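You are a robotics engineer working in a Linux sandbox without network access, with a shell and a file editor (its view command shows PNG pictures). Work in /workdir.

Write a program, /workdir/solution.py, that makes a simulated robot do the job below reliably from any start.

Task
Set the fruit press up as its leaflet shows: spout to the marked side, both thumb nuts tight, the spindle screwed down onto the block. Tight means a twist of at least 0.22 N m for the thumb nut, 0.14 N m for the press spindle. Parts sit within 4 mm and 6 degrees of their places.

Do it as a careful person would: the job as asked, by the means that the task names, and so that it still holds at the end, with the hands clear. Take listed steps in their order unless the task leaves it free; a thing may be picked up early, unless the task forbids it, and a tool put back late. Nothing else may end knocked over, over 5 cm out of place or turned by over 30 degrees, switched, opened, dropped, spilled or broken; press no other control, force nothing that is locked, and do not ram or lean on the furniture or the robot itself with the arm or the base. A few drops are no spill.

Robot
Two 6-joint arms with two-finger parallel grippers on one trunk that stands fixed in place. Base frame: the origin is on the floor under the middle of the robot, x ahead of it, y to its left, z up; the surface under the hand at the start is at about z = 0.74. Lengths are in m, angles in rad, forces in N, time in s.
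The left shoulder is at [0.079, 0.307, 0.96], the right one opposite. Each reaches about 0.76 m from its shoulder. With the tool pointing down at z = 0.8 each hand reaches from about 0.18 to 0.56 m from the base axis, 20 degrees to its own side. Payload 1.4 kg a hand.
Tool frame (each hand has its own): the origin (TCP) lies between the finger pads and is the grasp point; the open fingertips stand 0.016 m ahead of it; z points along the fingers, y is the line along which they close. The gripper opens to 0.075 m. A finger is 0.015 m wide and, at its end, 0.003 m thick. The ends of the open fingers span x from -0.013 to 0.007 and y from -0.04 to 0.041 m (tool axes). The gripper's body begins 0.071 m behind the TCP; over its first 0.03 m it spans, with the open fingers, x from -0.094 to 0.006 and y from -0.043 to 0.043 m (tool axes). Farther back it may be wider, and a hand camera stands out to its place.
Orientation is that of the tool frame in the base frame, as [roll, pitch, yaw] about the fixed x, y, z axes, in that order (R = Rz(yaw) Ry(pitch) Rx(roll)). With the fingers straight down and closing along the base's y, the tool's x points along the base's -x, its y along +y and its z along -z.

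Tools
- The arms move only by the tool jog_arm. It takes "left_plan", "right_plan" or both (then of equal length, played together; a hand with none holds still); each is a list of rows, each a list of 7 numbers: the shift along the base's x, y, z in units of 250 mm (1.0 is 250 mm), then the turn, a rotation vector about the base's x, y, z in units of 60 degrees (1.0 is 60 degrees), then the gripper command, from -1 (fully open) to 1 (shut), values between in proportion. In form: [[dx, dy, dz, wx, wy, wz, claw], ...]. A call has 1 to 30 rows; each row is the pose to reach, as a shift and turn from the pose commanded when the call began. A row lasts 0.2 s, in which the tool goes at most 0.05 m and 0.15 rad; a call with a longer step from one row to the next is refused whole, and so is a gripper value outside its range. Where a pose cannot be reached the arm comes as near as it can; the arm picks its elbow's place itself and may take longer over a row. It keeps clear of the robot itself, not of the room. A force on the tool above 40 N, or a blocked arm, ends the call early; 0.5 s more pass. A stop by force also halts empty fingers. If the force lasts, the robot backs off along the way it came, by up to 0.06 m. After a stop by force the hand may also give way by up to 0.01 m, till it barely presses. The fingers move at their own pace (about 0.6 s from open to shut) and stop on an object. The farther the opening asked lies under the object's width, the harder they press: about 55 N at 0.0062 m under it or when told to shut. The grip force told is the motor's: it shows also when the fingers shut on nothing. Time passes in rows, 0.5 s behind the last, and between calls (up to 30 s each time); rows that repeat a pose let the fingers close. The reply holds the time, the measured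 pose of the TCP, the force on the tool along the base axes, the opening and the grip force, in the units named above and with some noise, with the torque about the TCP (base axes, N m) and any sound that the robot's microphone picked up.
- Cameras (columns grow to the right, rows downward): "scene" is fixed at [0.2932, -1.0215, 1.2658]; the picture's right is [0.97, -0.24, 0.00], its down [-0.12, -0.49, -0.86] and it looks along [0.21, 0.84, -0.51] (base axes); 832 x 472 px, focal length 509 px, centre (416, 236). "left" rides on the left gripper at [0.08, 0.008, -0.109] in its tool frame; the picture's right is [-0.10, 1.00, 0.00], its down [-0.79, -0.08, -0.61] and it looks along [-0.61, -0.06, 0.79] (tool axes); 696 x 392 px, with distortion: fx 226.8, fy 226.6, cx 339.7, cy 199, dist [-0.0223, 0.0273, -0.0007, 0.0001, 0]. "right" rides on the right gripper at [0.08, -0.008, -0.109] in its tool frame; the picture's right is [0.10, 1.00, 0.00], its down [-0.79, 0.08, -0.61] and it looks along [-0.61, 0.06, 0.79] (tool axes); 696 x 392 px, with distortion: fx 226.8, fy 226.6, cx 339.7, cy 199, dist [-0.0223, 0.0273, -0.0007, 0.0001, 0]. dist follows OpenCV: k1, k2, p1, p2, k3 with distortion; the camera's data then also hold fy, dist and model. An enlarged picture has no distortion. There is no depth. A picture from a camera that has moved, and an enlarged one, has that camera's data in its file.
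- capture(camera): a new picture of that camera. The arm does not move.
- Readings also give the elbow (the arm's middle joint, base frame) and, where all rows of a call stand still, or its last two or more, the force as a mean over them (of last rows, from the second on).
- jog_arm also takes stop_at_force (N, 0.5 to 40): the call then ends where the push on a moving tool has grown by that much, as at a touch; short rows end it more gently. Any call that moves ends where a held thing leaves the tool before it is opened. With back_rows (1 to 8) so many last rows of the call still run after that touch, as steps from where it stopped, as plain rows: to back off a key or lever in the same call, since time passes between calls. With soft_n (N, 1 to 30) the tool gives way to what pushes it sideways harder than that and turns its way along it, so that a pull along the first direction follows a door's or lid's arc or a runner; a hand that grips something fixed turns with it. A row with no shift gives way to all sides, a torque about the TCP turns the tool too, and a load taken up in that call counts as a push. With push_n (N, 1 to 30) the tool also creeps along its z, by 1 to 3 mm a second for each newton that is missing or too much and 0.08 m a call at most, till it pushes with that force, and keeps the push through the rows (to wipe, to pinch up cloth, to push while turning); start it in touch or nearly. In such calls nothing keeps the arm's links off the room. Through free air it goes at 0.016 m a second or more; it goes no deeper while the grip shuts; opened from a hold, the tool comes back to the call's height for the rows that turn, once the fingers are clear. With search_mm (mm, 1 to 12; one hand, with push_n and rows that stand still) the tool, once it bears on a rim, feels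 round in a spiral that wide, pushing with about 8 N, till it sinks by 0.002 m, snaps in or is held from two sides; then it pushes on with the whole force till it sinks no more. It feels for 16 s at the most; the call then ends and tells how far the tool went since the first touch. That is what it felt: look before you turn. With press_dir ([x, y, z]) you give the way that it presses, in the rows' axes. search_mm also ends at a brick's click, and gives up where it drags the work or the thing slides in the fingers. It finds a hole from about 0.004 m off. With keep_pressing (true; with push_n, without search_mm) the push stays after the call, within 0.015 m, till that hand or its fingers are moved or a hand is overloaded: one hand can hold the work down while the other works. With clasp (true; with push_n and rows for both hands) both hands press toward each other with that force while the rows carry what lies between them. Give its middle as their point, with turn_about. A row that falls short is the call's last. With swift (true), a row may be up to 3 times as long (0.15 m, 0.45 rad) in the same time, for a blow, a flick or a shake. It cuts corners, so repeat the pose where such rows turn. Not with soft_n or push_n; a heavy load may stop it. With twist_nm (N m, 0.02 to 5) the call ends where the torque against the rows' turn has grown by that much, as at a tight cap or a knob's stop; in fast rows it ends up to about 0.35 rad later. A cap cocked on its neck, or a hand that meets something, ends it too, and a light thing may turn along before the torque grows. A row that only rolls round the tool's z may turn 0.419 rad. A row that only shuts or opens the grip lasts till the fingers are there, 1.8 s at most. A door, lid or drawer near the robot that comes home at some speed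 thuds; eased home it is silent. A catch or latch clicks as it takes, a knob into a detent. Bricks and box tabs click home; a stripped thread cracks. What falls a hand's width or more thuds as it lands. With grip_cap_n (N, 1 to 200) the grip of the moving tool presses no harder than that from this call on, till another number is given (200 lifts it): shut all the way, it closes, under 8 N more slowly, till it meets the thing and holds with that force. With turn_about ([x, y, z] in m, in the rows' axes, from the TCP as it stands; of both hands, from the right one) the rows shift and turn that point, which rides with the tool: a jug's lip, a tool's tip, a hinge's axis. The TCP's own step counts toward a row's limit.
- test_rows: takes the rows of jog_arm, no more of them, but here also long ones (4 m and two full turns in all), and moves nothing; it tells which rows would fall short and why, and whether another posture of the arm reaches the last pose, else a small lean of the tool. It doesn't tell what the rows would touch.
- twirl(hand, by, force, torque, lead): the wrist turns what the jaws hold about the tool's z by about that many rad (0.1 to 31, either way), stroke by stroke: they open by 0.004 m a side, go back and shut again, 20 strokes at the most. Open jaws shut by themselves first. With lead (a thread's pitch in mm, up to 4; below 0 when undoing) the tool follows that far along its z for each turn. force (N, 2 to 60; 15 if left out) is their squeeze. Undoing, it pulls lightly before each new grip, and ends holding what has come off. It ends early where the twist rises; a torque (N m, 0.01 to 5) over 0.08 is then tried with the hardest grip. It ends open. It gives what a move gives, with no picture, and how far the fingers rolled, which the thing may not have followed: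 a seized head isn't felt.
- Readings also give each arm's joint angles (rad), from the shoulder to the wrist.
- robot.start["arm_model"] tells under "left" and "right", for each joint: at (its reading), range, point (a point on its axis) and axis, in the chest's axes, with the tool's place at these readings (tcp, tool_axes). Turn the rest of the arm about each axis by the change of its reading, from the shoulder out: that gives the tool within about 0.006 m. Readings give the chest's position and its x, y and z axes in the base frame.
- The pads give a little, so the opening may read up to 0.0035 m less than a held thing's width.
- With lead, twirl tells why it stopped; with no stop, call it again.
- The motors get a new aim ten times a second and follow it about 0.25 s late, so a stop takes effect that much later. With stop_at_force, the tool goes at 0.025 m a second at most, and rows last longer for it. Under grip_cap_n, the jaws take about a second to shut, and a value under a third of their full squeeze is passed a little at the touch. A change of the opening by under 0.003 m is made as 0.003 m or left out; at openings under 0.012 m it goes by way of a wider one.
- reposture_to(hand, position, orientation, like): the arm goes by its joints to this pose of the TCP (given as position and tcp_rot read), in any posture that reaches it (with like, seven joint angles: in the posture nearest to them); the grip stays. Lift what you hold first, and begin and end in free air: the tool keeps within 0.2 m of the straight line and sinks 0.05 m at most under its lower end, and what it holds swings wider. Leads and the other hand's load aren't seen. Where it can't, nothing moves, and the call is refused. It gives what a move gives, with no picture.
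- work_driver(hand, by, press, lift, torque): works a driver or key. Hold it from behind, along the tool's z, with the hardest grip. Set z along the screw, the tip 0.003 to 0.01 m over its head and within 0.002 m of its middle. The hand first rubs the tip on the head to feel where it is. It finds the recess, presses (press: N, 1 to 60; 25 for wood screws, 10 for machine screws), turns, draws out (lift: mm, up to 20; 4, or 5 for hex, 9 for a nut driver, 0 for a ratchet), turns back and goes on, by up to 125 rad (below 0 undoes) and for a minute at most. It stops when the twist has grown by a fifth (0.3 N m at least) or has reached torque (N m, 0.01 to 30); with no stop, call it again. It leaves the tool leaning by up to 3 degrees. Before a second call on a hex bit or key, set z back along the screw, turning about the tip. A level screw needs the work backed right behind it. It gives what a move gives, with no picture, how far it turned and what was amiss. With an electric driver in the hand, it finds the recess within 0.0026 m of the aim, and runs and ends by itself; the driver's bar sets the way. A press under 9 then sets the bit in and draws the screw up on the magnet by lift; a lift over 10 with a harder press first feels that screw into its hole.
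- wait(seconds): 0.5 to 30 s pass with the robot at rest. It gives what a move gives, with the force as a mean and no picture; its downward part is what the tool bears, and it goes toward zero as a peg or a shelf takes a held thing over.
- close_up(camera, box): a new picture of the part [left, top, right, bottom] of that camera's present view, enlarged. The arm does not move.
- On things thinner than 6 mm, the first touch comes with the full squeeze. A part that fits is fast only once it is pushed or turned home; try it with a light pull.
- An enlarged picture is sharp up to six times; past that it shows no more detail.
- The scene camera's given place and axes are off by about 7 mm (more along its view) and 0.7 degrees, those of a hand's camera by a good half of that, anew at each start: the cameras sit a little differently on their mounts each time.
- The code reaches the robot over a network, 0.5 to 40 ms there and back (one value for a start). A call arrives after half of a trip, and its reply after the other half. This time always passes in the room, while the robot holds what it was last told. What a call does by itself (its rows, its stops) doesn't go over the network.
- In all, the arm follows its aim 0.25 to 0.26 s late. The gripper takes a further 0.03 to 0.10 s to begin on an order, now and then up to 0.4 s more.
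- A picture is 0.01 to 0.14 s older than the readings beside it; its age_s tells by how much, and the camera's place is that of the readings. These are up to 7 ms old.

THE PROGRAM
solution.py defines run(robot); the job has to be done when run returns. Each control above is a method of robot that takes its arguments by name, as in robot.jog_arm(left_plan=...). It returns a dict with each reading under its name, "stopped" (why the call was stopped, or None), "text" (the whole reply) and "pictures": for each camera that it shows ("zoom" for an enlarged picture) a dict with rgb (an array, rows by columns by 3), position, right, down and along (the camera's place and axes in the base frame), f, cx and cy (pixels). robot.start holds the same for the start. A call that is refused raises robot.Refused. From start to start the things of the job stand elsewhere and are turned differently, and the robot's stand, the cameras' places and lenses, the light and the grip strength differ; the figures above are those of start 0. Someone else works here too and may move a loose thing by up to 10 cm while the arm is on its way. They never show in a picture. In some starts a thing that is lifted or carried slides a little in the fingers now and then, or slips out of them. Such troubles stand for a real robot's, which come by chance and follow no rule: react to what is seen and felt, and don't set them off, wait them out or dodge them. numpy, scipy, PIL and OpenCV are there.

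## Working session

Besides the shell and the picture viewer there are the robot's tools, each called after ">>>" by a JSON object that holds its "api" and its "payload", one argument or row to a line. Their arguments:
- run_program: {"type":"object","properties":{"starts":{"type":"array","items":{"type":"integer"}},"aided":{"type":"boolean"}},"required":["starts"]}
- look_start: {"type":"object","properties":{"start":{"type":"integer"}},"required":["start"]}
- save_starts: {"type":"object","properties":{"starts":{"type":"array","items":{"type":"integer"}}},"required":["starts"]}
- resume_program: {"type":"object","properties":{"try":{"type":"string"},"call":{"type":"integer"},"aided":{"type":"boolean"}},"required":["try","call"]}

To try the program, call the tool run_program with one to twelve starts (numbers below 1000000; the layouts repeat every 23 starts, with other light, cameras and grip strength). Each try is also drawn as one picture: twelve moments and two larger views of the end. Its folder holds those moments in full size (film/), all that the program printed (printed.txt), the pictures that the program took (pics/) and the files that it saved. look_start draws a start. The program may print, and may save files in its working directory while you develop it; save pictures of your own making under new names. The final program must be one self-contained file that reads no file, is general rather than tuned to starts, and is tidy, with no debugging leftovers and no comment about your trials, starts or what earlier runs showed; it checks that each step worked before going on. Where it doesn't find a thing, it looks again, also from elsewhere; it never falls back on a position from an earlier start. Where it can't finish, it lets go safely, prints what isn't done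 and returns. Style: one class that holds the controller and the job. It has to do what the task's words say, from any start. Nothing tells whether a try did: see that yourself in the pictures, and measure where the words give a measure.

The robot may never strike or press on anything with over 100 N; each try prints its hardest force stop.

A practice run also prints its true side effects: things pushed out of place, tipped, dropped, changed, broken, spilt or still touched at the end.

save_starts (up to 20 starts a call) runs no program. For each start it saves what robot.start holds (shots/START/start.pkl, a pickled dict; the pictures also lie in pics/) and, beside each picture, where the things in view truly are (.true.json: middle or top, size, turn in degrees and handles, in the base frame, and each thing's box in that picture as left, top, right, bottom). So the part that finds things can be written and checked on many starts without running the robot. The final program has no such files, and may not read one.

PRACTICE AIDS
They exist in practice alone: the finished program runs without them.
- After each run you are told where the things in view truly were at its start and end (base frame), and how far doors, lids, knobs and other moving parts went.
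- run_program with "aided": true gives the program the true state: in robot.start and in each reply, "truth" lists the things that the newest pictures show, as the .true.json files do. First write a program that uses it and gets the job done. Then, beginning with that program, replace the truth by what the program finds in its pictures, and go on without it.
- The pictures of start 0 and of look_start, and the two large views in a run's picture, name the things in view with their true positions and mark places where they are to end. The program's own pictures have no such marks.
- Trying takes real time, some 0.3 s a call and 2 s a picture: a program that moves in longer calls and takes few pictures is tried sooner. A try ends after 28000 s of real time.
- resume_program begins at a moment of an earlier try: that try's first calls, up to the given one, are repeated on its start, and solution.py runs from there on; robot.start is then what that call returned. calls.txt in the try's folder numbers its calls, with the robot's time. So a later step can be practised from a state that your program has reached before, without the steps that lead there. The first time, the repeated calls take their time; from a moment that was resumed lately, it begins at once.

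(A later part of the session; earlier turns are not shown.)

```bash
cd /workdir; cat src/f_hands* src/g_sight*
```

```text
MARGIN = 0.02
ROW_UNITS = np.repeat([0.25, PI / 3], 3)
EFFORT = np.array([0.5, 0.4, 0.35, 0.25, 0.2, 0.25])


class Press:
    """The controller of both arms and the job of setting the press up."""

    def __init__(self, robot):
        self.robot, self.reading = robot, robot.start
        self.random = np.random.default_rng(0)
        self.places, self.lost, self.scores = {}, {}, {}
        self.sights, self.letterings = [], []
        self.bench = shift(0.5, 0, TABLE_Z) @ turn("z", -PI / 2)
        self.fence = (0.25, STUD_TOP)
        self.held, self.worker = dict.fromkeys(SIDE), None
        self.gape = dict.fromkeys(SIDE, FULL_GAPE)
        self.errors = dict.fromkeys(SIDE, USUAL_ERRORS)
        self.lenses = {hand: robot.start["pictures"][hand] for hand in SIDE}
        self.mounts = {hand: camera_mount(hand) for hand in SIDE}
        self.first_joints = {hand: self.joints(hand) for hand in SIDE}
        self.aims = {hand: self.read_pose(hand) for hand in SIDE}

    # Where the arms are.

    def read_pose(self, hand):
        spin = Rotation.from_euler("xyz", self.reading[hand + "_tcp_rot"])
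        return rigid(spin.as_matrix(), self.reading[hand + "_position"])

    def joints(self, hand):
        return solve(hand, self.read_pose(hand))

    def tool(self, hand, joints=None):
        return true_links(hand, self.joints(hand) if joints is None else joints, self.errors[hand])[-1]

    def joints_for(self, hand, tools):
        """The joint readings at which the tool truly stands at these poses."""
        errors = self.errors[hand]
        joints = solve(hand, inv(stand(hand, errors)) @ tools)
        return joints - sagged(hand, joints - sagged(hand, joints, errors), errors)

    def mount(self, hand):
        return nudge(EYE, np.r_[0, 0, 0, self.errors[hand][18:]]) @ self.mounts[hand]

    def camera(self, hand):
        return self.tool(hand) @ self.mount(hand)

    def arm(self, hand, joints=None, gape=None, load=None):
        """The shapes and poses of upper arm, forearm, wrist, hand, both fingers, camera and what is held."""
        frames = true_links(hand, self.joints(hand) if joints is None else joints, self.errors[hand])
        gape = self.reading[hand + "_grip_width"] if gape is None else gape
        load = load or self.held[hand]
        bodies = [(form, frames[index]) for index, form in ARM_SHAPES.items()]
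        bodies += jaw_bodies(frames[-1], gape) + [(CAMERA_SHAPE, frames[-1] @ self.mounts[hand])]
        return bodies + ([(SHAPES[load[0]], frames[-1] @ load[1])] if load else [])

    def things(self, *without):
        bodies = [(SHAPES[name], pose) for name, pose in self.places.items() if name not in without]
        return bodies + [(TRUNK, EYE)]

    def obstacles(self, hand, *without):
        """What a moving arm keeps clear of: things, the other arm, and the fence around and over the bench."""
        back, top = self.fence
        walls = [shift(y=back), *turn("z", np.array([-PI, PI]) / 2) @ shift(y=0.75), shift(z=top) @ turn("x", -PI / 2)]
        return self.things(*without) + self.arm(OTHER[hand]) + [(WALL, self.bench @ wall) for wall in walls]

    # Moving.

    def lose(self, hand):
        if self.held[hand]:
            name, pose = self.held[hand]
            self.lost[name], self.held[hand] = self.tool(hand) @ pose, None

    def play(self, hand, path, gapes=None, **options):
        """Sends an arm through joint angles, one row each. Tells whether a rising twist ended the move."""
        poses = links(hand, path)[-1]
        gapes = np.broadcast_to(self.gape[hand] if gapes is None else gapes, len(poses))
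        for first in range(0, len(poses), 30):
            part = slice(first, first + 30)
            before = self.read_pose(hand)
            rows = np.c_[gap(before, poses[part]) / ROW_UNITS, 1 - 2 * gapes[part] / FULL_GAPE]
            self.gape[hand] = gapes[part][-1]
            try:
                self.reading = self.robot.jog_arm(**{hand + "_plan": rows.tolist()}, **options)
            except self.robot.Refused as refusal:
                raise InterruptedError(str(refusal)) from refusal
            reached = self.read_pose(hand) if "out of reach" in self.reading["text"] else poses[part][-1]
            self.aims[hand] = nudge(self.aims[hand], gap(before, reached))
            if self.reading["stopped"]:
                self.aims[hand] = self.read_pose(hand)
                if "torque grew" in self.reading["stopped"]:
                    return True
                if "left the tool" in self.reading["stopped"]:
                    self.lose(hand)
                raise InterruptedError(self.reading["stopped"])
            for side, load in self.held.items():
                if load and self.reading[side + "_grip_width"] < PARTS[load[0]]["widths"].min() / 4:
                    self.lose(side)
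                    raise InterruptedError(f"the {load[0]} is not in the fingers")
            if hand == self.worker and "the other arm" in self.reading["text"]:
                self.park(OTHER[hand])
        return False

    def paced(self, hand, corners, pace, obstacles=None):
        """Rows along a path of joint angles, easing in and out, and slower where obstacles are near."""
        fine = np.vstack([np.linspace(a, b, 30) for a, b in zip(corners, corners[1:])])
        tools = links(hand, fine)[-1]
        steps = gap(tools[:-1], tools[1:])
        rows = np.max([norm(steps[:, :3], axis=1) / 0.04, norm(steps[:, 3:], axis=1) / 0.125,
                       abs(np.diff(fine, axis=0)).max(1) / 0.2], 0)
        if obstacles:
            rows /= np.clip(clearance(self.arm(hand, fine[1:]), obstacles) / 0.04, 0.3, 1)
        rows = np.r_[0, np.cumsum(rows + 1e-9)] / pace
        count = np.arange(1, int(rows[-1]) + 4)
        marks = np.cumsum(np.minimum(np.minimum(count, count[::-1]), 2.5))
        return np.stack([np.interp(marks / marks[-1] * rows[-1], rows, column) for column in fine.T], -1)

    def glide(self, hand, goal, pace=0.4, **options):
        """Moves the tool in a straight line."""
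        corners = self.joints_for(hand, blend(self.tool(hand), goal, 8))
        return self.play(hand, self.paced(hand, corners, pace), **options)

    def settle(self, hand, goal, tolerance=0.0006):
        """Takes up what friction has left between the tool and its goal, asking for less as the tries go on."""
        lead = np.zeros(3)
        for limit in np.maximum(tolerance, [0, 0, 0, 0.0008, 0.0011, 0.0014, 0.0018, 0.0022]):
            miss = gap(self.tool(hand), goal)
            if norm(miss[:3]) < limit and norm(miss[3:]) < 15 * limit:
                return
            lead += miss[:3]
            self.note("lead", hand, bool(self.held[hand]), norm(lead))
            if norm(lead) > (0.08 if self.held[hand] else 0.03):
                raise InterruptedError(f"something holds the {hand} hand up")
            if norm(miss[:3]) > 0.004 or norm(miss[3:]) > 0.04:
                self.glide(hand, goal, 0.2)
            else:
                self.play(hand, self.joints_for(hand, goal)[None])

    def relax(self, hand):
        """Takes back the lead that the command has gained on the tool, under a load or against a stop."""
        now = self.read_pose(hand)
        lead = gap(self.aims[hand], now)
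        size = max(norm(lead[:3]) / 0.02, norm(lead[3:]) / 0.1)
        if size > 0.15:
            self.play(hand, solve(hand, nudge(now, np.linspace(0.25, 1, 4)[:, None] * lead / max(size, 1))))

    def jaws(self, hand, gape, **options):
        self.play(hand, np.tile(self.joints(hand), (2, 1)), gape, **options)
        return self.reading[hand + "_grip_width"]

    def waypoints(self, hand, ends):
        """Poses to pass through on a way: above and short of its ends, and scattered about."""
        axis = shift(*shoulder(hand)[:2, 3])
        tools = []
        for end in inv(axis) @ self.tool(hand, ends):
            tools.append(rigid(np.eye(3), EXITS[:, 1:].reshape(-1, 3) @ self.bench[:3, :3].T) @ end)
            bearing, out = np.arctan2(end[1, 3], end[0, 3]), np.hypot(end[0, 3], end[1, 3])
            level = turn("z", -bearing) @ end
            back, up = (grid.ravel() for grid in np.meshgrid([0, 0.04, 0.09, 0.15], [0.02, 0.05, 0.09, 0.14, 0.2]))
            tools.append(turn("z", bearing) @ shift(x=-back, z=up) @ level)
            swing, reach, height, twist = self.random.uniform((-1, 0.2, 0.82, -1.4), (1, 0.55, 1.08, 1.4), (200, 4)).T
            twisted = rigid((turn("z", twist) @ level)[:, :3, :3], np.tile(level[:3, 3], (200, 1)))
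            tools.append(turn("z", bearing + swing) @ shift(x=reach - out, z=height - end[2, 3]) @ twisted)
        joints = self.joints_for(hand, axis @ np.vstack(tools))
        return joints[slack(joints) > 0.08]

    def route(self, hand, goal, margin, widening):
        """Joint angles to pass through to a goal, or None. The room kept widens from that at its ends to the margin."""
        obstacles = self.obstacles(hand)
        gape = max(self.gape[hand], self.reading[hand + "_grip_width"])
        ends = np.array([self.joints(hand), goal])
        rooms = clearance(self.arm(hand, ends, gape), obstacles)
        tips = self.tool(hand, ends)[:, :3, 3]

        def fits(joints):
            bodies = self.arm(hand, joints, gape)
            away = norm(bodies[GRIPPER][0][1][:, None, :3, 3] - tips, axis=2)
            need = np.minimum(np.minimum(0.8 * rooms, rooms) - 0.002 + widening * away, margin).min(1)
            upright = not self.held[hand] or self.held[hand][0] == "spindle" or bodies[-1][1][:, 2, 2] > upright_limit
            return (clearance(bodies, obstacles) >= need) & upright

        def passable(a, b):
            return fits(np.linspace(a, b, int(norm((b - a) * EFFORT) / 0.011) + 3)).all()

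        upright_limit = self.arm(hand, ends)[-1][1][:, 2, 2].min() - 0.07
        if passable(*ends):
            return ends
        nodes = self.waypoints(hand, ends)
        nodes = np.vstack([ends, nodes[fits(nodes)]])
        lengths = norm((nodes[:, None] - nodes) * EFFORT, axis=2) + 0.002
        near = lengths <= np.sort(lengths, axis=1)[:, [min(14, len(nodes) - 1)]]
        path = lazy_path(lengths * (near | near.T), lambda a, b: passable(nodes[a], nodes[b]))
        if path is None:
            return None
        corners = [0]
        while corners[-1] != 1:
            later = path[path.index(corners[-1]) + 1:]
            corners.append(next((b for b in later[:0:-1] if passable(nodes[corners[-1]], nodes[b])), later[0]))
        return nodes[corners]

    def travel(self, hand, goal, margin=MARGIN):
        """Takes an arm to joint angles. Tells whether it got there."""
        routes = (self.route(hand, goal, margin, widening) for widening in (0.15, 0.05, 0.02, 0.005))
        corners = next((route for route in routes if route is not None), None)
        if corners is None:
            return False
        legs = zip(corners, corners[1:]) if self.held[hand] else [corners]
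        for leg in legs:
            rows = self.paced(hand, leg, 0.75 if self.held[hand] else 1.0, self.things())
            self.play(hand, np.vstack([rows, leg[-1]]))
            if self.held[hand]:
                self.settle(hand, self.tool(hand, leg[-1]), 0.003)
        return True

    def park(self, hand):
        goal = np.array([0.15 * SIDE[hand], -0.55, 2.05, 1.35, 0, 0])
        return abs(self.joints(hand) - goal).max() < 0.1 or self.travel(hand, goal)
    # Seeing.

    def picture(self, hand, point=None, radius=None):
        """A picture of a hand's camera, enlarged around a point if one is given."""
        lens, pose = self.lenses[hand], self.camera(hand)
        size = np.array(lens["rgb"].shape[1::-1])
        middle, half = size / 2, size / 2
        if point is not None:
            local = apply(inv(pose), point)[0]
            depth = max(local[2], 0.02)
            half = half * np.clip(radius * lens["f"] * norm(local) / depth ** 2 / half[1], 1 / 6, 1)
            middle = np.clip(local[:2] / depth * lens["f"] + [lens["cx"], lens["cy"]], half, size - half)
        edges = np.r_[middle - half, middle + half].round().astype(int).tolist()
        shot = self.robot.close_up(camera=hand, box=edges)["pictures"]["zoom"]
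        return dict(rgb=shot["rgb"], features=features(shot["rgb"]), tensors={}, f=shot["f"], pose=pose,
                    centre=np.array([shot["cx"], shot["cy"]]) - 0.5)

    def screens(self, hand, *without):
        """What may hide a thing from this hand's camera."""
        bodies = self.things(*without)
        for side in SIDE:
            arm = self.arm(side)
            bodies += arm[GRIPPER if side == hand else BARE_ARM]
            if self.held[side] and self.held[side][0] not in without:
                bodies += arm[LOAD]
        return bodies

    def view(self, hand, name, pose, unlike=(), beside=(), margin=0.03, with_frame=False):
        """Takes a hand's camera to where it sees a thing well, unlike the given eyes, and clear of beside."""
        form = SHAPES[name]
        point = apply(pose, form["middle"])[0]
        nearest = max(0.2, 2.2 * form["radius"])
        if with_frame:
            point, nearest = (point + 2 * apply(self.places["frame"], (0, 0, 0.09))[0]) / 3, 0.3
        low, high = (nearest, -PI, 0.4, -0.5, 0.3, -0.4), (nearest + 0.25, PI, 1.35, 0.5, 0.5, 0.4)
        far, bearing, down, roll, up, aside = self.random.uniform(low, high, (5000, 6)).T
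        cameras = (shift(*point) @ turn("z", bearing) @ turn("y", PI / 2 + down) @ turn("z", PI / 2 + roll)
                   @ shift(z=-far) @ turn("x", -up) @ turn("y", aside))
        joints = self.joints_for(hand, cameras @ inv(self.mount(hand)))
        costs = norm((joints - self.joints(hand)) * EFFORT, axis=1) + 2 * far + 0.5 * abs(down - 0.85)
        for eye in unlike:
            costs += 1.5 * np.exp(-(1 - abs(unit(cameras[:, :3, 3] - point) @ unit(eye - point))) / 0.2)
        order = np.flatnonzero(slack(joints) > 0.08)
        order = order[np.argsort(costs[order])[:240]]
        others = self.things(name) + self.arm(OTHER[hand]) + list(beside)
        arms = self.arm(hand, joints[order])
        apart = clearance(arms, self.arm(OTHER[hand]) + list(beside), 0) > 0.058
        order = order[apart & (clearance(arms, self.obstacles(hand) + [(form, pose)]) > margin)][:50]
        points = apply(pose, form["points"][::len(form["points"]) // 40])
        for index in order:
            costs[index] += 1.5 * blocked(others, cameras[index, :3, 3], points).mean()
        return any(self.travel(hand, joints[index]) for index in order[np.argsort(costs[order])[:4]])

    def find_fingers(self, hand):
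        """Measures how the camera sits on its mount, from where it sees the open fingertips."""
        picture = self.picture(hand, apply(self.tool(hand), (0, 0, 0.006))[0], 0.036)
        picture["pose"] = mount = self.mounts[hand]
        guesses = shift(*np.outer(mount[:3, 2], np.linspace(-0.009, 0.009, 7)))
        tips, _, score = max((match([picture], FINGERTIPS, guess, spread(0.004, 0.004, 0.002, 0.002), reach=0.012)
                              for guess in guesses), key=lambda fit: fit[2])
        if score > 0.62:
            self.mounts[hand] = shift(*-tips[:3, 3]) @ mount
        return score

    def sight(self, hand, slop):
        """Looks at the frame, and corrects the arms' readings by what is seen. Tells whether it was made out."""
        picture = self.picture(hand, apply(self.bench, (0, 0, 0.08))[0], 0.13 + 0.01 * slop)
        doubt = carried(slop ** 2 * spread(0.005, 0.005, 0.015, 0.015), (self.bench - picture["pose"])[:3, 3])
        bodies = self.screens(hand, "frame")
        seen, covariance, score = seek(picture, SHAPES["frame"], self.bench, doubt, bodies, 0.025 * slop, 16 * slop)
        self.note("sight", hand, score, mm(gap(self.bench, seen)))
        if score < 0.58 or shown(picture, SHAPES["frame"], seen, bodies) < 0.6:
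            return False
        self.add_sight(hand, picture, seen, covariance)
        return True

    def add_sight(self, hand, picture, seen, covariance):
        covariance = covariance + carried(spread(0.0006, 0.0006, 0.0016, 0.0016), (seen - picture["pose"])[:3, 3])
        self.sights.append((hand, self.joints(hand), inv(picture["pose"]) @ seen, inv(np.linalg.cholesky(covariance))))
        self.calibrate()
        face = apply(seen, [(-0.07, -0.08, 0.0135), (0.07, -0.08, 0.0135)])
        if in_view(picture, project(picture, face)).all() and unit(face[0] - picture["pose"][:3, 3]) @ seen[:3, 1] > 0.35:
            self.letterings.append(lettering(picture, seen))

    def calibrate(self):
        """Fits both arms' errors and the frame's place to all the sights of the frame."""
        frame, count = self.places["frame"], len(ERROR_SPREAD)
        groups = {hand: [np.array(column) for column in zip(*(s[1:] for s in self.sights if s[0] == hand))]
                  for hand in SIDE}

        def unpack(values):
            errors = dict(zip(SIDE, USUAL_ERRORS + values[3:].reshape(2, count) * ERROR_SPREAD))
            return nudge(frame, np.r_[values[:2], 0, 0, 0, values[2]] * 0.1), errors

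        def misses(values):
            place, errors = unpack(values)
            result = [values]
            for hand, first in self.first_joints.items():
                drift = true_links(hand, first, errors[hand])[-1] - links(hand, first)[-1]
                result.append(drift[:3, 3] / 0.006)
                if groups[hand]:
                    joints, seen, weights = groups[hand]
                    mount = nudge(EYE, np.r_[0, 0, 0, errors[hand][18:]]) @ self.mounts[hand]
                    cameras = true_links(hand, joints, errors[hand])[-1] @ mount
                    result.append((weights @ gap(place, cameras @ seen)[..., None]).ravel())
            return np.concatenate(result)

        start = np.r_[0, 0, 0, np.ravel([(self.errors[hand] - USUAL_ERRORS) / ERROR_SPREAD for hand in SIDE])]
        fit = least_squares(misses, start, loss="soft_l1", f_scale=2.5, max_nfev=10)
        self.bench, self.errors = unpack(fit.x)
        self.places["frame"] = self.bench

    def learn_arm(self, hand):
        """Views the frame from several sides, so that the arm's errors become known."""
        eyes, count = [], 0
        for _ in range(12):
            self.view(hand, "frame", self.bench, eyes, margin=0.04)
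            eyes.append(self.camera(hand)[:3, 3])
            count += self.sight(hand, 1 if count else 2)
            if count == 5:
                return self.park(hand)
        raise RuntimeError("the press frame can't be made out")

    def close_look(self, hand, name, pose, slop=0.012):
        form = SHAPES[name]
        return self.picture(hand, apply(pose, form["middle"])[0], form["radius"] + slop)

    def look(self, hand, name, reach=0.015, lean=0.006, wholly=False):
        """Finds a part near its known place. Tells whether it is there and, wholly, whether its turn shows too."""
        guess, bodies = self.places[name], self.screens(hand, name)
        doubt = spread(0.6 * reach, 0.002 + 0.03 * lean, max(lean, 0.08 * (name == "spindle")), 0.3 if "nut" in name else 0.08)
        picture = self.close_look(hand, name, guess, reach)
        pose, _, score = make_out(picture, name, guess, doubt, bodies, reach, 8 + int(100 * lean))
        self.note("look", hand, name, guess, pose, score)
        if not convincing(name, score):
            return False
        self.places[name] = pose
        return not (wholly and name == "pan" and by_spout(picture, pose, bodies) is None)

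    def bearing(self, hand):
        """The move that takes a camera from its reckoned place to where the frame shows it to be, with its covariance."""
        frame = self.places["frame"]
        picture = self.picture(hand, apply(frame, (0, 0, 0.095))[0], 0.135)
        doubt = carried(spread(0.003, 0.003, 0.006, 0.006), frame[:3, 3] - picture["pose"][:3, 3])
        seen, covariance, score = seek(picture, SHAPES["frame"], frame, doubt, self.screens(hand, "frame"), 0.008, 3, 0.6)
        self.note("bearing", hand, "frame", frame, seen, score)
        return (frame @ inv(seen), covariance) if score > 0.45 else (EYE, doubt)

    def gauge(self, name, guess, hands, doubt):
        """Measures a part's pose against the frame, with the cameras of these hands. None if it isn't seen."""
        information, pull, scores = inv(doubt), np.zeros(6), []
        for hand in hands:
            fix, blur = self.bearing(hand)
            picture = self.close_look(hand, name, inv(fix) @ guess)
            picture["pose"] = fix @ picture["pose"]
            pose, covariance, score = make_out(picture, name, guess, 2 * doubt, self.screens(hand, name), 0.01, 4, 0.6)
            self.note("gauge", hand, name, guess, pose, score)
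            if score > 0.45:
                ray = np.r_[pose[:3, 3] - picture["pose"][:3, 3], 0, 0, 0]
                weight = inv(covariance + carried(blur, pose[:3, 3] - self.places["frame"][:3, 3])
                             + np.outer(ray, ray) * 0.012 ** 2 + spread(0.0003, 0.0003, 0.003, 0.003))
                information, pull = information + weight, pull + weight @ gap(guess, pose)
                scores.append(score)
        return nudge(guess, np.linalg.solve(information, pull)) if scores else None

    def note(self, *items):
        pass
```

```bash
cd /workdir; cat src/h_find* src/k_screw* src/m_job* src/z_run*
```

```text
    # Finding.

    def spots(self, hand, picture, name):
        """Points over the table at which a picture shows a patch of a thing's colour."""
        tone, anchor, size, _ = LOOKS[name]
        eye, ground = picture["pose"][:3, 3], apply(self.bench, TABLE_MAP.reshape(-1, 3))
        for support, top in (("frame", BASE_TOP), ("rest", 0.0414)):
            if support in self.places and support != name:
                ground[distance(SHAPES[support], apply(inv(self.places[support]), ground) + [0, 0, 0.01]) < 0, 2] += top
        points = ground + [0, 0, apply(RESTING[name][0], anchor)[0, 2]]
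        behind = eye + (points - eye) * ((ground[:, 2:] + 0.007 - eye[2]) / (points[:, 2:] - eye[2]))
        pixels = project(picture, points)
        seen = in_view(picture, pixels)
        seen[seen] = ~blocked(self.screens(hand, name), eye, behind[seen], 0.005)
        if seen.sum() < 300:
            return []
        colours = sample(picture["features"], pixels.reshape(*TABLE_MAP.shape[:2], 2))
        seen, points = seen.reshape(colours.shape[:2]), points.reshape(colours.shape)
        return [points[cell] for cell in patches(colours - np.median(colours[seen], 0), seen, tone, size / CELL)]

    def fits_in(self, name, pose, *without):
        """Whether a thing could stand at a pose without being inside another."""
        return clearance([(SHAPES[name], pose)], self.things(name, *without), 0) > -0.009

    def claim(self, name, pose, score):
        """Takes a thing to stand at a pose, unless a better match is in the way. Worse ones in the way are dropped."""
        worse = [other for other, best in self.scores.items() if best < score and other in self.places and other != name]
        if self.fits_in(name, pose, *worse):
            self.places[name], self.scores[name] = pose, score
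            for other in worse:
                if not self.fits_in(other, self.places[other]):
                    del self.places[other]
                    self.scores[other] = LIKELY

    def scan(self, hand, names):
        """Looks for things in all that a hand's camera sees from where it is."""
        overview = self.picture(hand)
        for name in names:
            form, reach, bodies = SHAPES[name], 0.015 + 1.3 * LOOKS[name][2], self.screens(hand, name)
            for point in self.spots(hand, overview, name)[:3]:
                picture = self.picture(hand, point, 1.2 * form["radius"] + reach)
                doubt = spread(reach, 0.005, 0.05 if name == "spindle" else 0.01, 0.2)
                fits = [recognise(picture, form, standing(name, point, rest), doubt, bodies, reach)
                        for rest in RESTING[name][:None if name in self.lost else 1]]
                pose, _, score = max(fits, key=lambda fit: fit[2])
                share = shown(picture, form, pose, bodies)
                self.note("scan", hand, name, point, pose, score, share)
                if score > self.scores[name] and share > 0.55:
                    self.claim(name, pose, score)
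                if self.scores[name] > SURE:
                    break

    def spot_frame(self, hand):
        """Looks for the frame with a camera that may point well off its readings. Tells whether it was seen."""
        for point in self.spots(hand, self.picture(hand), "frame")[:2]:
            picture = self.picture(hand, point + [0, 0, 0.05], 0.2)
            eye = picture["pose"][:3, 3]
            guesses = []
            for error in np.linspace(-0.2, 0.2, 7):
                tip = nudge(shift(*eye), np.r_[0, 0, 0, error * unit(np.cross(point - eye, (0, 0, 1)))]) @ shift(*-eye)
                ray = apply(tip, point)[0] - eye
                guesses.extend(inv(tip) @ standing("frame", eye + ray * (point - eye)[2] / min(ray[2], -0.05), EYE))
            bodies = self.screens(hand, "frame")
            seen, covariance, score = recognise(picture, SHAPES["frame"], guesses, spread(0.05, 0.05, 0.06, 0.1), bodies, 0.06, 10)
            share = shown(picture, SHAPES["frame"], seen, bodies)
            self.note("scan", hand, "frame", point, seen, score, share)
            if score > 0.6 and share > 0.7:
                self.places.setdefault("frame", shift(*seen[:2, 3], TABLE_Z) @ turn("z", yaw_of(seen)))
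                self.add_sight(hand, picture, seen, covariance)
                return True
        return False

    def lookouts(self, hands=SIDE):
        """Takes the hands from one high outlook over the table to the next."""
        for base, lift, elbow in LOOKOUTS:
            for hand in hands:
                joints = np.array([base * SIDE[hand], lift, elbow, 1.5, 0, 0])
                if clearance(self.arm(hand, joints), self.obstacles(hand)) > 0.025 and self.travel(hand, joints):
                    yield hand

    def nearer_first(self, pose):
        return sorted(SIDE, key=lambda hand: norm((pose - shoulder(hand))[:2, 3]))

    def tour(self, poses):
        """Takes a hand's camera close to each of these places on the table."""
        for pose in poses:
            for hand in self.nearer_first(pose):
                self.park(OTHER[hand])
                if self.view(hand, "pan", shift(*pose[:2, 3], TABLE_Z)):
                    yield hand

    def inspect(self, name, lean=0.006):
        """Takes a close look at a thing, from elsewhere if need be, and forgets its place unless it is there."""
        eyes = []
        near, far = self.nearer_first(self.places[name])
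        for hand in (near, near, far):
            self.park(OTHER[hand])
            if self.view(hand, name, self.places[name], eyes):
                eyes.append(self.camera(hand)[:3, 3])
                if self.look(hand, name, 0.025, lean, True) and self.fits_in(name, self.places[name]):
                    return True
        self.lost[name] = self.places.pop(name)
        return False

    def find(self, *names):
        """Looks for things: where they were, from the outlooks, and from close by all over the table."""
        for hand in SIDE:
            self.park(hand)
        fence, self.fence = self.fence, (self.fence[0], TALLEST)
        grid = self.bench @ shift(*np.mgrid[-0.5:0.51:0.2, -0.2:0.25:0.22].reshape(2, -1))
        last = [self.lost[name] for name in names if name in self.lost]
        try:
            for viewpoints in (self.tour(last), self.lookouts(), self.tour(grid), self.lookouts()):
                missing = [name for name in names if name not in self.places]
                if not missing:
                    break
                self.scores = dict.fromkeys(missing, LIKELY)
                for hand in viewpoints:
                    self.scan(hand, [name for name in missing if self.scores[name] <= SURE])
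                    if min(self.scores.values()) > SURE:
                        break
                for name in missing:
                    if name in self.places and name != "leaflet":
                        self.inspect(name)
        finally:
            self.fence = fence

    def review(self, names):
        """Checks from above that loose things still stand where they did, and finds those that don't."""
        unseen = [name for name in names if name in self.places]
        for hand in SIDE:
            self.park(hand)
        for _, hand in zip(range(4), self.lookouts()):
            for name in list(unseen):
                form, pose, bodies = SHAPES[name], self.places[name], self.screens(hand, name)
                camera = dict(self.lenses[hand], pose=self.camera(hand))
                camera["centre"] = np.array([camera["cx"], camera["cy"]])
                if shown(camera, form, pose, bodies) > 0.6:
                    picture = self.close_look(hand, name, pose, 0.02)
                    score = seek(picture, form, pose, spread(0.008, 0.004, 0.01, 0.03), bodies, 0.02, 3, 0.5)[2]
                    self.note("review", hand, name, score)
                    if convincing(name, score):
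                        unseen.remove(name)
            if not unseen:
                break
        for name in unseen:
            self.inspect(name)
        missing = [name for name in names if name not in self.places]
        if missing:
            self.find(*missing)

    def find_frame(self):
        """Finds the frame and its marked side, and learns the arms' errors from it."""
        for hand in SIDE:
            self.park(hand)
        for hand in SIDE:
            for _ in self.lookouts([hand]):
                self.find_fingers(hand)
                if self.spot_frame(hand):
                    break
            else:
                raise RuntimeError("the press frame is not to be seen")
            self.park(hand)
        self.fence = (0.22, TALLEST)
        for hand in SIDE:
            self.learn_arm(hand)
        if max(self.letterings, default=1) < 0.12:
            self.places["frame"] = self.bench @ turn("z", PI)
        self.note("letters", np.round(self.letterings, 2))
    # Screwing.

    def sweep(self, name):
        """The hand, tilt and range of headings for strokes about a part's upright axis."""
        thread, step = THREADS[name], np.radians(5)
        headings = np.arange(-36, 36) * step
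        points = apply(self.seat_of(name), [(0, 0, thread["grip"]), (0, 0, thread["grip"] - thread["travel"])])
        tools = np.array([turning_grip(name, point, headings[:, None], TILTS) for point in points])
        options = []
        for hand in SIDE:
            joints = self.joints_for(hand, np.array([*tools, tools[0] @ shift(z=-0.03)]))
            free = slack(joints).min(0)
            costs = np.where(free > 0.03, 0.15 / (abs(free) + 0.05) + 0.5 * (1 - np.cos(TILTS)), np.inf)
            index = np.nonzero(np.isfinite(costs))
            if len(index[0]):
                bodies = self.arm(hand, joints[(slice(None), *index)], thread["gape"])
                room = clearance(bodies, self.things(name)).min(0)
                costs[index] += np.where(room > 0, 0.003 / (abs(room) + 0.001), np.inf)
            for span in thread["spans"]:
                worst = np.max([np.roll(costs, -count, 0) for count in range(span + 1)], 0)
                last, tilt = np.unravel_index(np.argmin(worst), worst.shape)
                options.append((worst[last, tilt] + 25 / span, hand, TILTS[tilt], headings[last], span * step))
        if np.isinf(min(options)[0]):
            raise RuntimeError(f"no hand can turn the {name}")
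        self.note("sweep", name, min(options))
        return min(options)[1:]

    def twist(self, hand, point):
        """The torque that resists a clockwise turn about the upright axis through a point."""
        lever = self.tool(hand)[:3, 3] - point
        return self.reading[hand + "_moment"][2] + np.cross(lever, self.reading[hand + "_contact_force"])[2]

    def swing(self, hand, name, point, tilt, heading, sink=0.0, **options):
        """Turns the tool about the upright axis through a point to a heading, sinking on the way."""
        share = np.linspace(0, 1, 13)
        start = heading + wrap(heading_of(self.tool(hand)) - heading)
        arc = shift(z=-sink * share) @ turning_grip(name, point, start + share * (heading - start), tilt)
        arc = nudge(arc, (1 - share[:, None]) ** 3 * gap(arc[0], self.tool(hand)))
        return self.play(hand, self.paced(hand, self.joints_for(hand, arc), 0.85 if options else 1.0), **options)

    def grip_point(self, hand, name):
        """Looks at a part on its thread, and tells where on the thread's axis to pinch it."""
        found = self.look(hand, name, 0.006)
        foot = apply(self.places[name], (0, 0, 0.02))[0] - [0, 0, 0.02]
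        self.places[name] = shift(*foot) @ turn("z", yaw_of(self.places[name]))
        if not (found and self.seated(name)):
            raise InterruptedError(f"the {name} is not on its thread")
        return foot + [0, 0, THREADS[name]["grip"]]

    def cinch(self, hand, point, thread, friction):
        """Turns a gripped part on in small steps. It is tight once it stands the twist or its shape forces the jaws apart."""
        spin, narrowest = shift(*point) @ turn("z", -thread["step"]) @ shift(*-point), FULL_GAPE
        for _ in range(thread["steps"]):
            if self.play(hand, np.tile(self.joints_for(hand, spin @ self.tool(hand)), (3, 1)), twist_nm=2):
                break
            width = self.reading[hand + "_grip_width"]
            narrowest = min(narrowest, width)
            self.note("cinch", self.twist(hand, point), heading_of(self.tool(hand)), width)
            if self.twist(hand, point) > friction + thread["twist"] or width > narrowest + 0.0012:
                return True
        return False

    def screw(self, name):
        """Turns a part down its thread, stroke by stroke, and cinches it once it resists."""
        thread = THREADS[name]
        hand, tilt, last, span = self.sweep(name)
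        self.park(OTHER[hand])
        self.worker, self.gape[hand] = hand, thread["gape"]
        point = apply(self.places[name], (0, 0, thread["grip"]))[0]
        if not self.travel(hand, self.joints_for(hand, turning_grip(name, point, last + span / 2, tilt) @ shift(z=-0.03))):
            raise InterruptedError(f"no way to the {name}")
        self.glide(hand, turning_grip(name, self.grip_point(hand, name), last + span / 2, tilt), 0.3)
        point = self.grip_point(hand, name)
        frictions, resists = [], False
        for _ in range(int(2 * PI * (thread["travel"] / thread["pitch"] + 2) / (span - 0.3))):
            first, end = last + span, last
            if name == "spindle":
                first, end = first - (first - yaw_of(self.places[name])) % (PI / 2), last + 0.13
            self.swing(hand, name, point, tilt, first)
            point = (point + self.grip_point(hand, name)) / 2
            if name == "spindle":
                first += wrap(yaw_of(self.places[name]) - first, PI / 2)
            self.settle(hand, turning_grip(name, point, first, tilt), 0.002)
            if self.jaws(hand, 0, grip_cap_n=200 if resists else 28) < 0.015:
                raise InterruptedError(f"the fingers missed the {name}")
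            self.aims[hand] = self.read_pose(hand)
            friction = np.clip(np.median(frictions or [0.15]), 0.08, 0.3)
            tight = resists and self.cinch(hand, point, thread, friction)
            if resists:
                resists = False
            else:
                sink = thread["pitch"] * (first - end) / (2 * PI) + 0.002
                resists = self.swing(hand, name, point, tilt, end, sink, twist_nm=thread["twist"])
                frictions += [] if resists else [self.twist(hand, point)]
            angle = wrap(first - heading_of(self.tool(hand)))
            self.note("stroke", hand, name, angle, resists, self.twist(hand, point), point[2] - thread["grip"] - TABLE_Z)
            self.jaws(hand, thread["gape"])
            sink = thread["pitch"] * angle / (2 * PI)
            point[2] -= sink
            self.places[name] = self.places[name] @ shift(z=-sink) @ turn("z", -angle)
            if tight:
                left = self.grip_point(hand, name)[2] - thread["grip"] - self.seat_of(name)[2, 3] + thread["travel"]
                self.note("tight", name, left, friction)
                self.glide(hand, self.tool(hand) @ shift(z=-RUN_UP), 0.3)
                if left > 0.004:
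                    raise InterruptedError(f"the {name} binds before it is down")
                return
        raise InterruptedError(f"the {name} doesn't get tight")
    # The job.

    def insist(self, step, *arguments):
        """Runs a step, and again if something cuts it short."""
        for _ in range(3):
            try:
                return step(*arguments)
            except InterruptedError as mishap:
                print(f"Trying again: {mishap}")
        raise RuntimeError("the arms can't move freely")

    def withdraw(self):
        """Puts down what is held, and takes both hands clear of the press."""
        for hand in SIDE:
            for step in (self.set_aside, self.let_go, self.park):
                try:
                    if self.held[hand] or step == self.park:
                        step(hand)
                except InterruptedError as mishap:
                    print(f"While withdrawing: {mishap}")

    def work(self):
        waiting = list(PARTS)
        try:
            self.insist(self.find_frame)
            self.insist(self.find, *list(LOOKS)[1:])
            self.fence = (0.5, -1)
            for name in PARTS:
                self.insist(self.review, waiting + ["rest"])
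                self.install(name)
                waiting.remove(name)
                self.worker = None
            print("The press is set up.")
        except RuntimeError as trouble:
            print(f"Giving up: {trouble}. Not done: {', '.join(waiting)}.")
        self.withdraw()
def run(robot):
    Press(robot).work()
```

```bash
cd /workdir; cat src/i_move*
```

```text
    # Planning the moves of parts.

    def stance_costs(self, hand, part, poses, rise):
        """What it costs to stand at each grip of a part in each pose, to back off and to rise from there."""
        tools = poses[:, None] @ part["grips"]
        stages = np.array([tools, tools @ shift(z=-RUN_UP / 2), tools @ shift(z=-RUN_UP), shift(z=rise) @ tools])
        joints = self.joints_for(hand, stages)
        free = slack(joints).min(0)
        costs = np.where((free > 0.03 * part["spare"]) & (abs(tools[..., 2, 1]) < 0.4), 0.15 / (abs(free) + 0.05), np.inf)
        index = np.nonzero(np.isfinite(costs))
        if len(index[0]):
            bodies = self.arm(hand, joints[(slice(None), *index)], part["gape"])[BARE_ARM]
            rooms = clearance(bodies, self.things(part["name"]), TABLE_Z - 0.003)
            room = np.minimum(rooms.min(0), rooms[2] - 0.006)
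            costs[index] += np.where(room > 0.0025 * part["spare"], 0.005 / (abs(room) + 1e-9), np.inf)
            costs[index] += 0.3 * (1 + tools[index][:, 2, 2])
        return costs + part["penalties"] / 2

    def seat_costs(self, hand, part, seats):
        """The stance costs at a seat, for grips that also leave a straight way between it and free air."""
        costs = self.stance_costs(hand, part, seats, part["depth"] + HOVER)
        costs[:, part["penalties"] >= ROUGH] = np.inf
        index = np.nonzero(np.isfinite(costs))
        if len(index[0]):
            offsets = EXITS @ self.bench[:3, :3].T + [0, 0, part["depth"] + HOVER]
            poses = rigid(np.eye(3), offsets)[:, :, None] @ seats[index[0]]
            joints = self.joints_for(hand, poses @ part["grips"][index[1]])
            bodies = self.arm(hand, joints, part["gape"])[BARE_ARM] + [(SHAPES[part["name"]], poses)]
            rooms = np.where(slack(joints) > 0.03 * part["spare"], clearance(bodies, self.things(part["name"])), 0)
            room = np.where(rooms > MARGIN, np.minimum.accumulate(rooms, axis=1), 0).max((0, 1))
            costs[index] += np.where(room > 0.006 * part["spare"], 0.004 / (abs(room) + 1e-9), np.inf)
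        return costs

    def seat_of(self, name):
        """Where a part belongs: on the frame's axes, drawn halfway to the middle of the part that it sits on."""
        part, frame = PARTS[name], self.places["frame"]
        below = (inv(frame) @ self.places[part["on"]])[:2, 3]
        return frame @ shift(*(below if name == "spindle" else below / 2)) @ part["at"]

    def free_spots(self, hold, count):
        """Those of so many random poses on the table in which a held part could be put down."""
        name = hold["name"]
        from_below = hold["grips"][0, 2, 2] > 0
        rest = RESTING[name][:2][-1 if from_below else 0]
        x, y, spin = self.random.uniform((-0.42, -0.24, -PI), (0.42, 0.12, PI), (count, 3)).T
        spots = self.bench @ shift(x, y) @ turn("z", spin) @ rest
        above = np.array([spots, shift(z=0.08) @ spots])
        return spots[clearance([(SHAPES[name], above)], self.things(name), 0).min(0) > 0.03]

    def in_hand(self, hand):
        """How the held part is handled: by the one grip that it has, with less to spare."""
        name, pose = self.held[hand]
        return dict(PARTS[name], grips=inv(pose)[None], penalties=np.zeros(1), spare=0.2)

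    def choose_grip(self, name):
        """The hand and tool pose to take a part with: for its seat if that is easy, else for a stop on the table."""
        part, options = PARTS[name], []
        starts, seats = self.places[name] @ part["turns"], self.seat_of(name) @ part["seatings"]
        for hand in SIDE:
            takes = self.stance_costs(hand, part, starts, LIFT)
            totals = takes + np.minimum(self.seat_costs(hand, part, seats).min(0), DETOUR)
            first, grip = np.unravel_index(np.argmin(totals), totals.shape)
            options.append((totals[first, grip], hand, starts[first] @ part["grips"][grip]))
        cost, hand, tool = min(options, key=lambda option: option[0])
        self.note("plan", name, (cost, hand, tool, tool, True))
        return (hand, tool) if np.isfinite(cost) else None

    def choose_tow(self, hand):
        """The tool pose at which to catch hold of the beam, and the pull that brings it nearer past other things."""
        beam, options = self.places["beam"], []
        starts, inward = beam @ EITHER_WAY, np.arctan2(*(shoulder(hand) - beam)[1::-1, 3])
        for aside in np.linspace(-0.9, 0.9, 7):
            pull = shift(*np.outer([np.cos(inward + aside), np.sin(inward + aside)], [0, 0.03, 0.06]))
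            costs = np.max([self.stance_costs(hand, TOWING, step @ starts, 0.01) for step in pull], 0)
            for first, grip in zip(*np.nonzero(costs < costs.min() + 2)):
                tool = starts[first] @ TOWING["grips"][grip]
                swept = pull[:, None] @ blend(beam, tool @ squeezed("beam", inv(tool) @ beam), 3)
                room = clearance([(SHAPES["beam"], swept)], self.things("beam"), 0).min()
                options.append((costs[first, grip] + aside ** 2 - 100 * min(room, 0.02), tool, pull[-1]))
        if not options:
            raise RuntimeError("no hand can reach the beam")
        self.note("plan", "beam", (min(o[0] for o in options), hand, min(options, key=lambda option: option[0])[1], beam, True))
        return min(options, key=lambda option: option[0])[1:]

    def choose_stop(self, hand):
        """The cost and the pose of the best stop on the table for a new grip. Every other trial is near the best."""
        hold = self.in_hand(hand)
        part, spots = PARTS[hold["name"]], self.free_spots(hold, 5000)
        seats, regrips = self.seat_of(part["name"]) @ part["seatings"], []
        for side in SIDE:
            puts = self.seat_costs(side, part, seats).min(0)
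            good = np.argsort(puts)[:60]
            regrips.append((side, dict(part, grips=part["grips"][good], penalties=part["penalties"][good]), puts[good]))
        cost, stop, centre = np.inf, None, None
        for trial in range(min(len(spots), 600)):
            if trial > 160 and cost < DETOUR + 2:
                break
            near = trial % 2 and trial > 60 and stop is not None
            index = np.argmin(norm(gap(centre, spots) * [1, 1, 0, 0, 0, 0.1], axis=1)) if near else 0
            spot, spots = spots[index], np.delete(spots, index, 0)
            ways = spot @ part["turns"]
            drops = self.stance_costs(hand, hold, ways, LIFT)[:, 0] + 1
            if drops.min() + 1 < cost:
                again = min((self.stance_costs(side, some, ways, LIFT) + puts).min() for side, some, puts in regrips)
                if drops.min() + again < cost:
                    cost, stop, centre = drops.min() + again, ways[np.argmin(drops)], spot
        return cost, stop

    def choose_end(self, hand):
        """Where the held part goes next, and whether that is its seat or a stop on the table."""
        hold = self.in_hand(hand)
        seats = self.seat_of(hold["name"]) @ (FINE_WAYS if len(hold["seatings"]) > 2 else hold["seatings"])
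        costs = self.seat_costs(hand, hold, seats)[:, 0]
        options = [(costs.min(), seats[np.argmin(costs)], True)]
        if costs.min() > DETOUR + 1:
            options.append((*self.choose_stop(hand), False))
        cost, end, final = min(options, key=lambda option: option[0])
        if np.isinf(cost):
            raise RuntimeError(f"there is no place for the {hold['name']}")
        self.note("plan", hold["name"], (cost, hand, end @ hold["grips"][0], end, final))
        return end, final

    # Moving parts.

    def holder(self, name):
        return next((hand for hand, load in self.held.items() if load and load[0] == name), None)

    def close_in(self, part, hand, goal):
        """Brings open jaws round a part, following the part if it stands a little off. Gives the tool's pose."""
        name = part["name"]
        self.park(OTHER[hand])
        self.worker, self.gape[hand] = hand, part["gape"]
        if not self.travel(hand, self.joints_for(hand, goal @ shift(z=-RUN_UP))):
            raise InterruptedError(f"no way to the {name}")
        for back in (0.025, 0):
            before = self.places[name]
            found = self.look(hand, name)
            spin = 0 if len(part["turns"]) > 2 else gap(before, self.places[name])[5]
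            if not found or abs(spin) > 0.25:
                raise InterruptedError(f"the {name} is not where it was")
            goal = shift(*self.places[name][:3, 3]) @ turn("z", spin) @ shift(*-before[:3, 3]) @ goal
            self.glide(hand, goal @ shift(z=-back), 0.3)
        self.settle(hand, goal)
        return goal

    def tow(self):
        """Draws the beam nearer. The fingers brush the table as they close, so that both catch it."""
        hand = self.nearer_first(self.places["beam"])[0]
        goal, pull = self.choose_tow(hand)
        goal = self.close_in(TOWING, hand, goal)
        self.glide(hand, shift(z=-0.007) @ goal, 0.15)
        if self.jaws(hand, 0, grip_cap_n=30) < 0.02:
            raise InterruptedError("the fingers missed the beam")
        self.note("towing", self.reading[hand + "_grip_width"])
        self.glide(hand, pull @ self.tool(hand), 0.2)
        self.note("towed", self.reading[hand + "_grip_width"], self.reading[hand + "_contact_force"])
        self.back_off(hand)
        self.lost["beam"] = pull @ self.places.pop("beam")

    def take(self, name):
        """Grips a part and lifts it. A beam that lies too far for that is towed nearer instead."""
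        part, choice = PARTS[name], self.choose_grip(name)
        if choice is None:
            if name != "beam":
                raise RuntimeError(f"no hand can reach the {name}")
            return self.tow()
        hand = choice[0]
        goal = self.close_in(part, *choice)
        width = self.jaws(hand, 0, grip_cap_n=200)
        self.note("took", hand, name, width)
        if not part["widths"].min() / 4 < width < part["widths"].max() + 0.008:
            raise InterruptedError(f"the fingers missed the {name}")
        self.held[hand] = (name, squeezed(name, inv(self.tool(hand)) @ self.places.pop(name)))
        self.aims[hand] = self.read_pose(hand)
        self.glide(hand, shift(z=LIFT) @ goal, 0.25)
        self.settle(hand, shift(z=LIFT) @ goal, 0.003)
        self.check_hold(hand)

    def check_hold(self, hand):
        """Looks how a part lies in the fingers. Tells whether it was made out there."""
        name, pose = self.held[hand]
        guess = self.tool(hand) @ pose
        for slop in (1, 3):
            seen, _, score = make_out(self.close_look(hand, name, guess), name, guess,
                                      slop ** 2 * spread(0.002, 0.002, 0.04, 0.04), self.screens(hand, name), 0.008 * slop, 4 * slop)
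            self.note("hold", hand, name, guess, seen, score)
            if convincing(name, score):
                self.held_at(hand, seen)
                return True
        return False

    def held_at(self, hand, seen):
        """Takes over where the held part is seen to be. One that has shifted much needs a new plan."""
        name, pose = self.held[hand]
        moved = gap(self.tool(hand) @ pose, seen)
        self.held[hand] = (name, inv(self.tool(hand)) @ seen)
        if norm(moved[:3]) > 0.015 or norm(moved[3:]) > 0.3:
            raise InterruptedError(f"the {name} has shifted in the fingers")

    def tool_for(self, hand, pose):
        """The tool pose that brings the held part to a pose."""
        return pose @ inv(self.held[hand][1])

    def let_go(self, hand):
        name, pose = self.held[hand]
        self.relax(hand)
        tool = self.tool(hand)
        self.places[name], self.held[hand] = tool @ pose, None
        self.jaws(hand, PARTS[name]["gape"])
        self.glide(hand, tool @ shift(z=-RUN_UP), 0.3)

    def put_down(self, hand, spot):
        name = self.held[hand][0]
        if not self.travel(hand, self.joints_for(hand, self.tool_for(hand, shift(z=LIFT) @ spot))):
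            raise InterruptedError(f"no way to put the {name} down")
        self.check_hold(hand)
        self.glide(hand, self.tool_for(hand, shift(z=0.01) @ spot), 0.2)
        self.glide(hand, self.tool_for(hand, shift(z=-0.003) @ spot), 0.15)
        self.let_go(hand)
        self.places[name] = spot
        if not self.look(hand, name):
            raise InterruptedError(f"the {name} is not where it was put")

    def watchers(self, hand, name, pose, eyes, beside=()):
        """Yields the working hand, and the other one both where it last looked from and at a new side."""
        watcher = OTHER[hand]
        yield from [hand, watcher] if eyes else [hand]
        if self.view(watcher, name, pose, [self.camera(hand)[:3, 3]] + eyes[-1:], beside, with_frame=True):
            eyes.append(self.camera(watcher)[:3, 3])
            yield watcher

    def line_up(self, hand, goal, eyes, beside):
        """Brings the held part to a pose at the frame, under the eyes of both cameras."""
        name = self.held[hand][0]
        for _ in range(4):
            first = not eyes
            seen = self.gauge(name, self.tool(hand) @ self.held[hand][1], self.watchers(hand, name, goal, eyes, beside),
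                              spread(0.003, 0.003, 0.04, 0.04))
            if seen is None:
                raise InterruptedError(f"the {name} can't be made out in the hand")
            self.held_at(hand, seen)
            miss = gap(seen, goal)
            self.note("miss", name, miss)
            if norm(miss[:2]) > 0.001 or abs(miss[2]) > 0.003 or norm(miss[3:]) > 0.02:
                self.settle(hand, self.tool_for(hand, goal), 0.0005)
            if norm(miss[:2]) < 0.002 and abs(miss[2]) < 0.005 and not first:
                return

    def lower(self, hand, seat, start):
        """Lowers the held part from a height into its seat, and tries round about if it catches. Tells whether it sank."""
        def height():
            return (inv(seat) @ self.tool(hand) @ self.held[hand][1])[2, 3]

        def lead():
            return self.read_pose(hand)[2, 3] - self.aims[hand][2, 3]

        free, down = lead(), -0.003 if self.held[hand][0] in THREADS else 0.0012
        for attempt, radius in enumerate([0, *np.linspace(0.0018, 0.003, 7)]):
            aim = seat @ shift(radius * np.cos(2.4 * attempt), radius * np.sin(2.4 * attempt))
            if attempt:
                start = height() + 0.003
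                self.relax(hand)
                self.settle(hand, self.tool_for(hand, shift(z=start) @ aim), 0.001)
            for level in np.r_[start - 0.003, start - 0.006, np.arange(start - 0.009, 0, -0.007), -0.001, -0.003, -0.003]:
                self.glide(hand, self.tool_for(hand, shift(z=max(level, -0.003)) @ aim), 0.15)
                self.note("miss", self.held[hand][0], gap(self.tool(hand) @ self.held[hand][1], seat))
                if height() < down or lead() > free + 0.01 and height() > level + 0.0035:
                    break
            if height() < 0.0035:
                return True
            self.note("caught", height(), lead() - free)
        return False

    def insert(self, hand, seat):
        """Lines the held part up over its seat, lowers it in, lets go and checks where it sits."""
        name = self.held[hand][0]
        depth, eyes = PARTS[name]["depth"], []
        above = self.joints_for(hand, self.tool_for(hand, shift(z=depth + HOVER) @ seat))
        path = self.arm(hand, above)[BARE_ARM] + self.arm(hand, self.joints_for(hand, self.tool_for(hand, seat)))[BARE_ARM]
        if not self.travel(hand, above):
            raise InterruptedError(f"no way to the seat of the {name}")
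        self.check_hold(hand)
        self.line_up(hand, shift(z=depth + 0.004) @ seat, eyes, path)
        if not self.lower(hand, seat, depth + 0.004):
            self.relax(hand)
            self.settle(hand, self.tool_for(hand, shift(z=depth + HOVER) @ seat), 0.002)
            raise InterruptedError(f"the {name} doesn't go in")
        if name not in ("beam", "spindle"):
            self.line_up(hand, seat if name in THREADS else shift(z=0.001) @ seat, eyes, path)
        self.note("miss", name, gap(self.tool(hand) @ self.held[hand][1], seat))
        self.let_go(hand)
        seen = self.gauge(name, self.places[name], self.watchers(hand, name, seat, eyes), spread(0.003, 0.003, 0.03, 0.04))
        self.note("seated", name, seen, seat)
        if seen is None:
            raise InterruptedError(f"the {name} is not in its seat")
        self.places[name] = seen

    def seated(self, name):
        if name not in self.places:
            return False
        pose = inv(self.places["frame"] @ PARTS[name]["at"]) @ self.places[name]
        askew = abs(wrap(yaw_of(pose), 2 * PI / len(PARTS[name]["seatings"]))) if len(PARTS[name]["seatings"]) < 3 else 0
        play = 0.008 if name in THREADS else 0.0032
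        return norm(pose[:2, 3]) < play and pose[2, 3] < 0.005 and max(lean_of(pose), askew) < 0.075

    def square(self, name):
        """Takes a seated part to be level and at its seat's height, which is surer than any picture."""
        pose = self.places[name]
        self.places[name] = shift(*pose[:2, 3], self.seat_of(name)[2, 3]) @ turn("z", yaw_of(pose))

    def back_off(self, hand):
        """Opens an empty hand and draws it back from whatever it is at."""
        self.relax(hand)
        self.jaws(hand, min(max(self.gape[hand], self.reading[hand + "_grip_width"] + 0.02), FULL_GAPE))
        ways = shift(z=0.01) @ self.tool(hand) @ shift(z=-np.linspace(0.01, RUN_UP, 5))
        ways = ways[slack(self.joints_for(hand, ways)) > 0.04]
        if len(ways):
            self.glide(hand, ways[-1], 0.3)

    def set_aside(self, hand):
        """Puts a held part on a free spot of the table."""
        hold = self.in_hand(hand)
        ways = np.vstack(self.free_spots(hold, 300)[:, None] @ hold["turns"])
        self.put_down(hand, ways[np.argmin(self.stance_costs(hand, hold, ways, LIFT))])

    def recover(self, name, mishaps):
        """Gets the hands free after a mishap and finds the part again, unless it is still well held."""
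        hand = self.holder(name)
        if hand:
            self.relax(hand)
            if not self.check_hold(hand) and self.reading[hand + "_grip_width"] < 0.0015:
                return self.lose(hand)
            if mishaps % 3 == 0:
                self.set_aside(hand)
            return
        if self.worker:
            self.back_off(self.worker)
        seat = self.seat_of(name)
        if name in self.lost and name not in self.places and norm((self.lost[name] - seat)[:2, 3]) < 0.015:
            self.places[name] = shift(*seat[:3, 3]) @ turn("z", yaw_of(self.lost[name]))
        if name in self.places and not self.inspect(name) and norm((self.lost[name] - seat)[:2, 3]) < 0.015:
            self.places[name] = self.lost[name]
            self.inspect(name, 0.15)

    def install(self, name):
        """Brings a part to its seat, by way of the table where the first grip doesn't suit, and tightens it."""
        mishaps = recovered = 0
        for _ in range(40):
            try:
                if recovered < mishaps:
                    recovered = mishaps
                    self.recover(name, mishaps)
                if not self.holder(name) and name not in self.places:
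                    self.worker = None
                    self.find(name)
                    if name not in self.places:
                        raise RuntimeError(f"the {name} is not to be found")
                if self.seated(name):
                    return self.screw(name) if name in THREADS else self.square(name)
                hand = self.holder(name)
                if hand:
                    end, final = self.choose_end(hand)
                    self.insert(hand, end) if final else self.put_down(hand, end)
                else:
                    self.take(name)
            except InterruptedError as mishap:
                print(f"Trying again: {mishap}")
                mishaps += 1
        raise RuntimeError(f"the {name} didn't get to its place")
```

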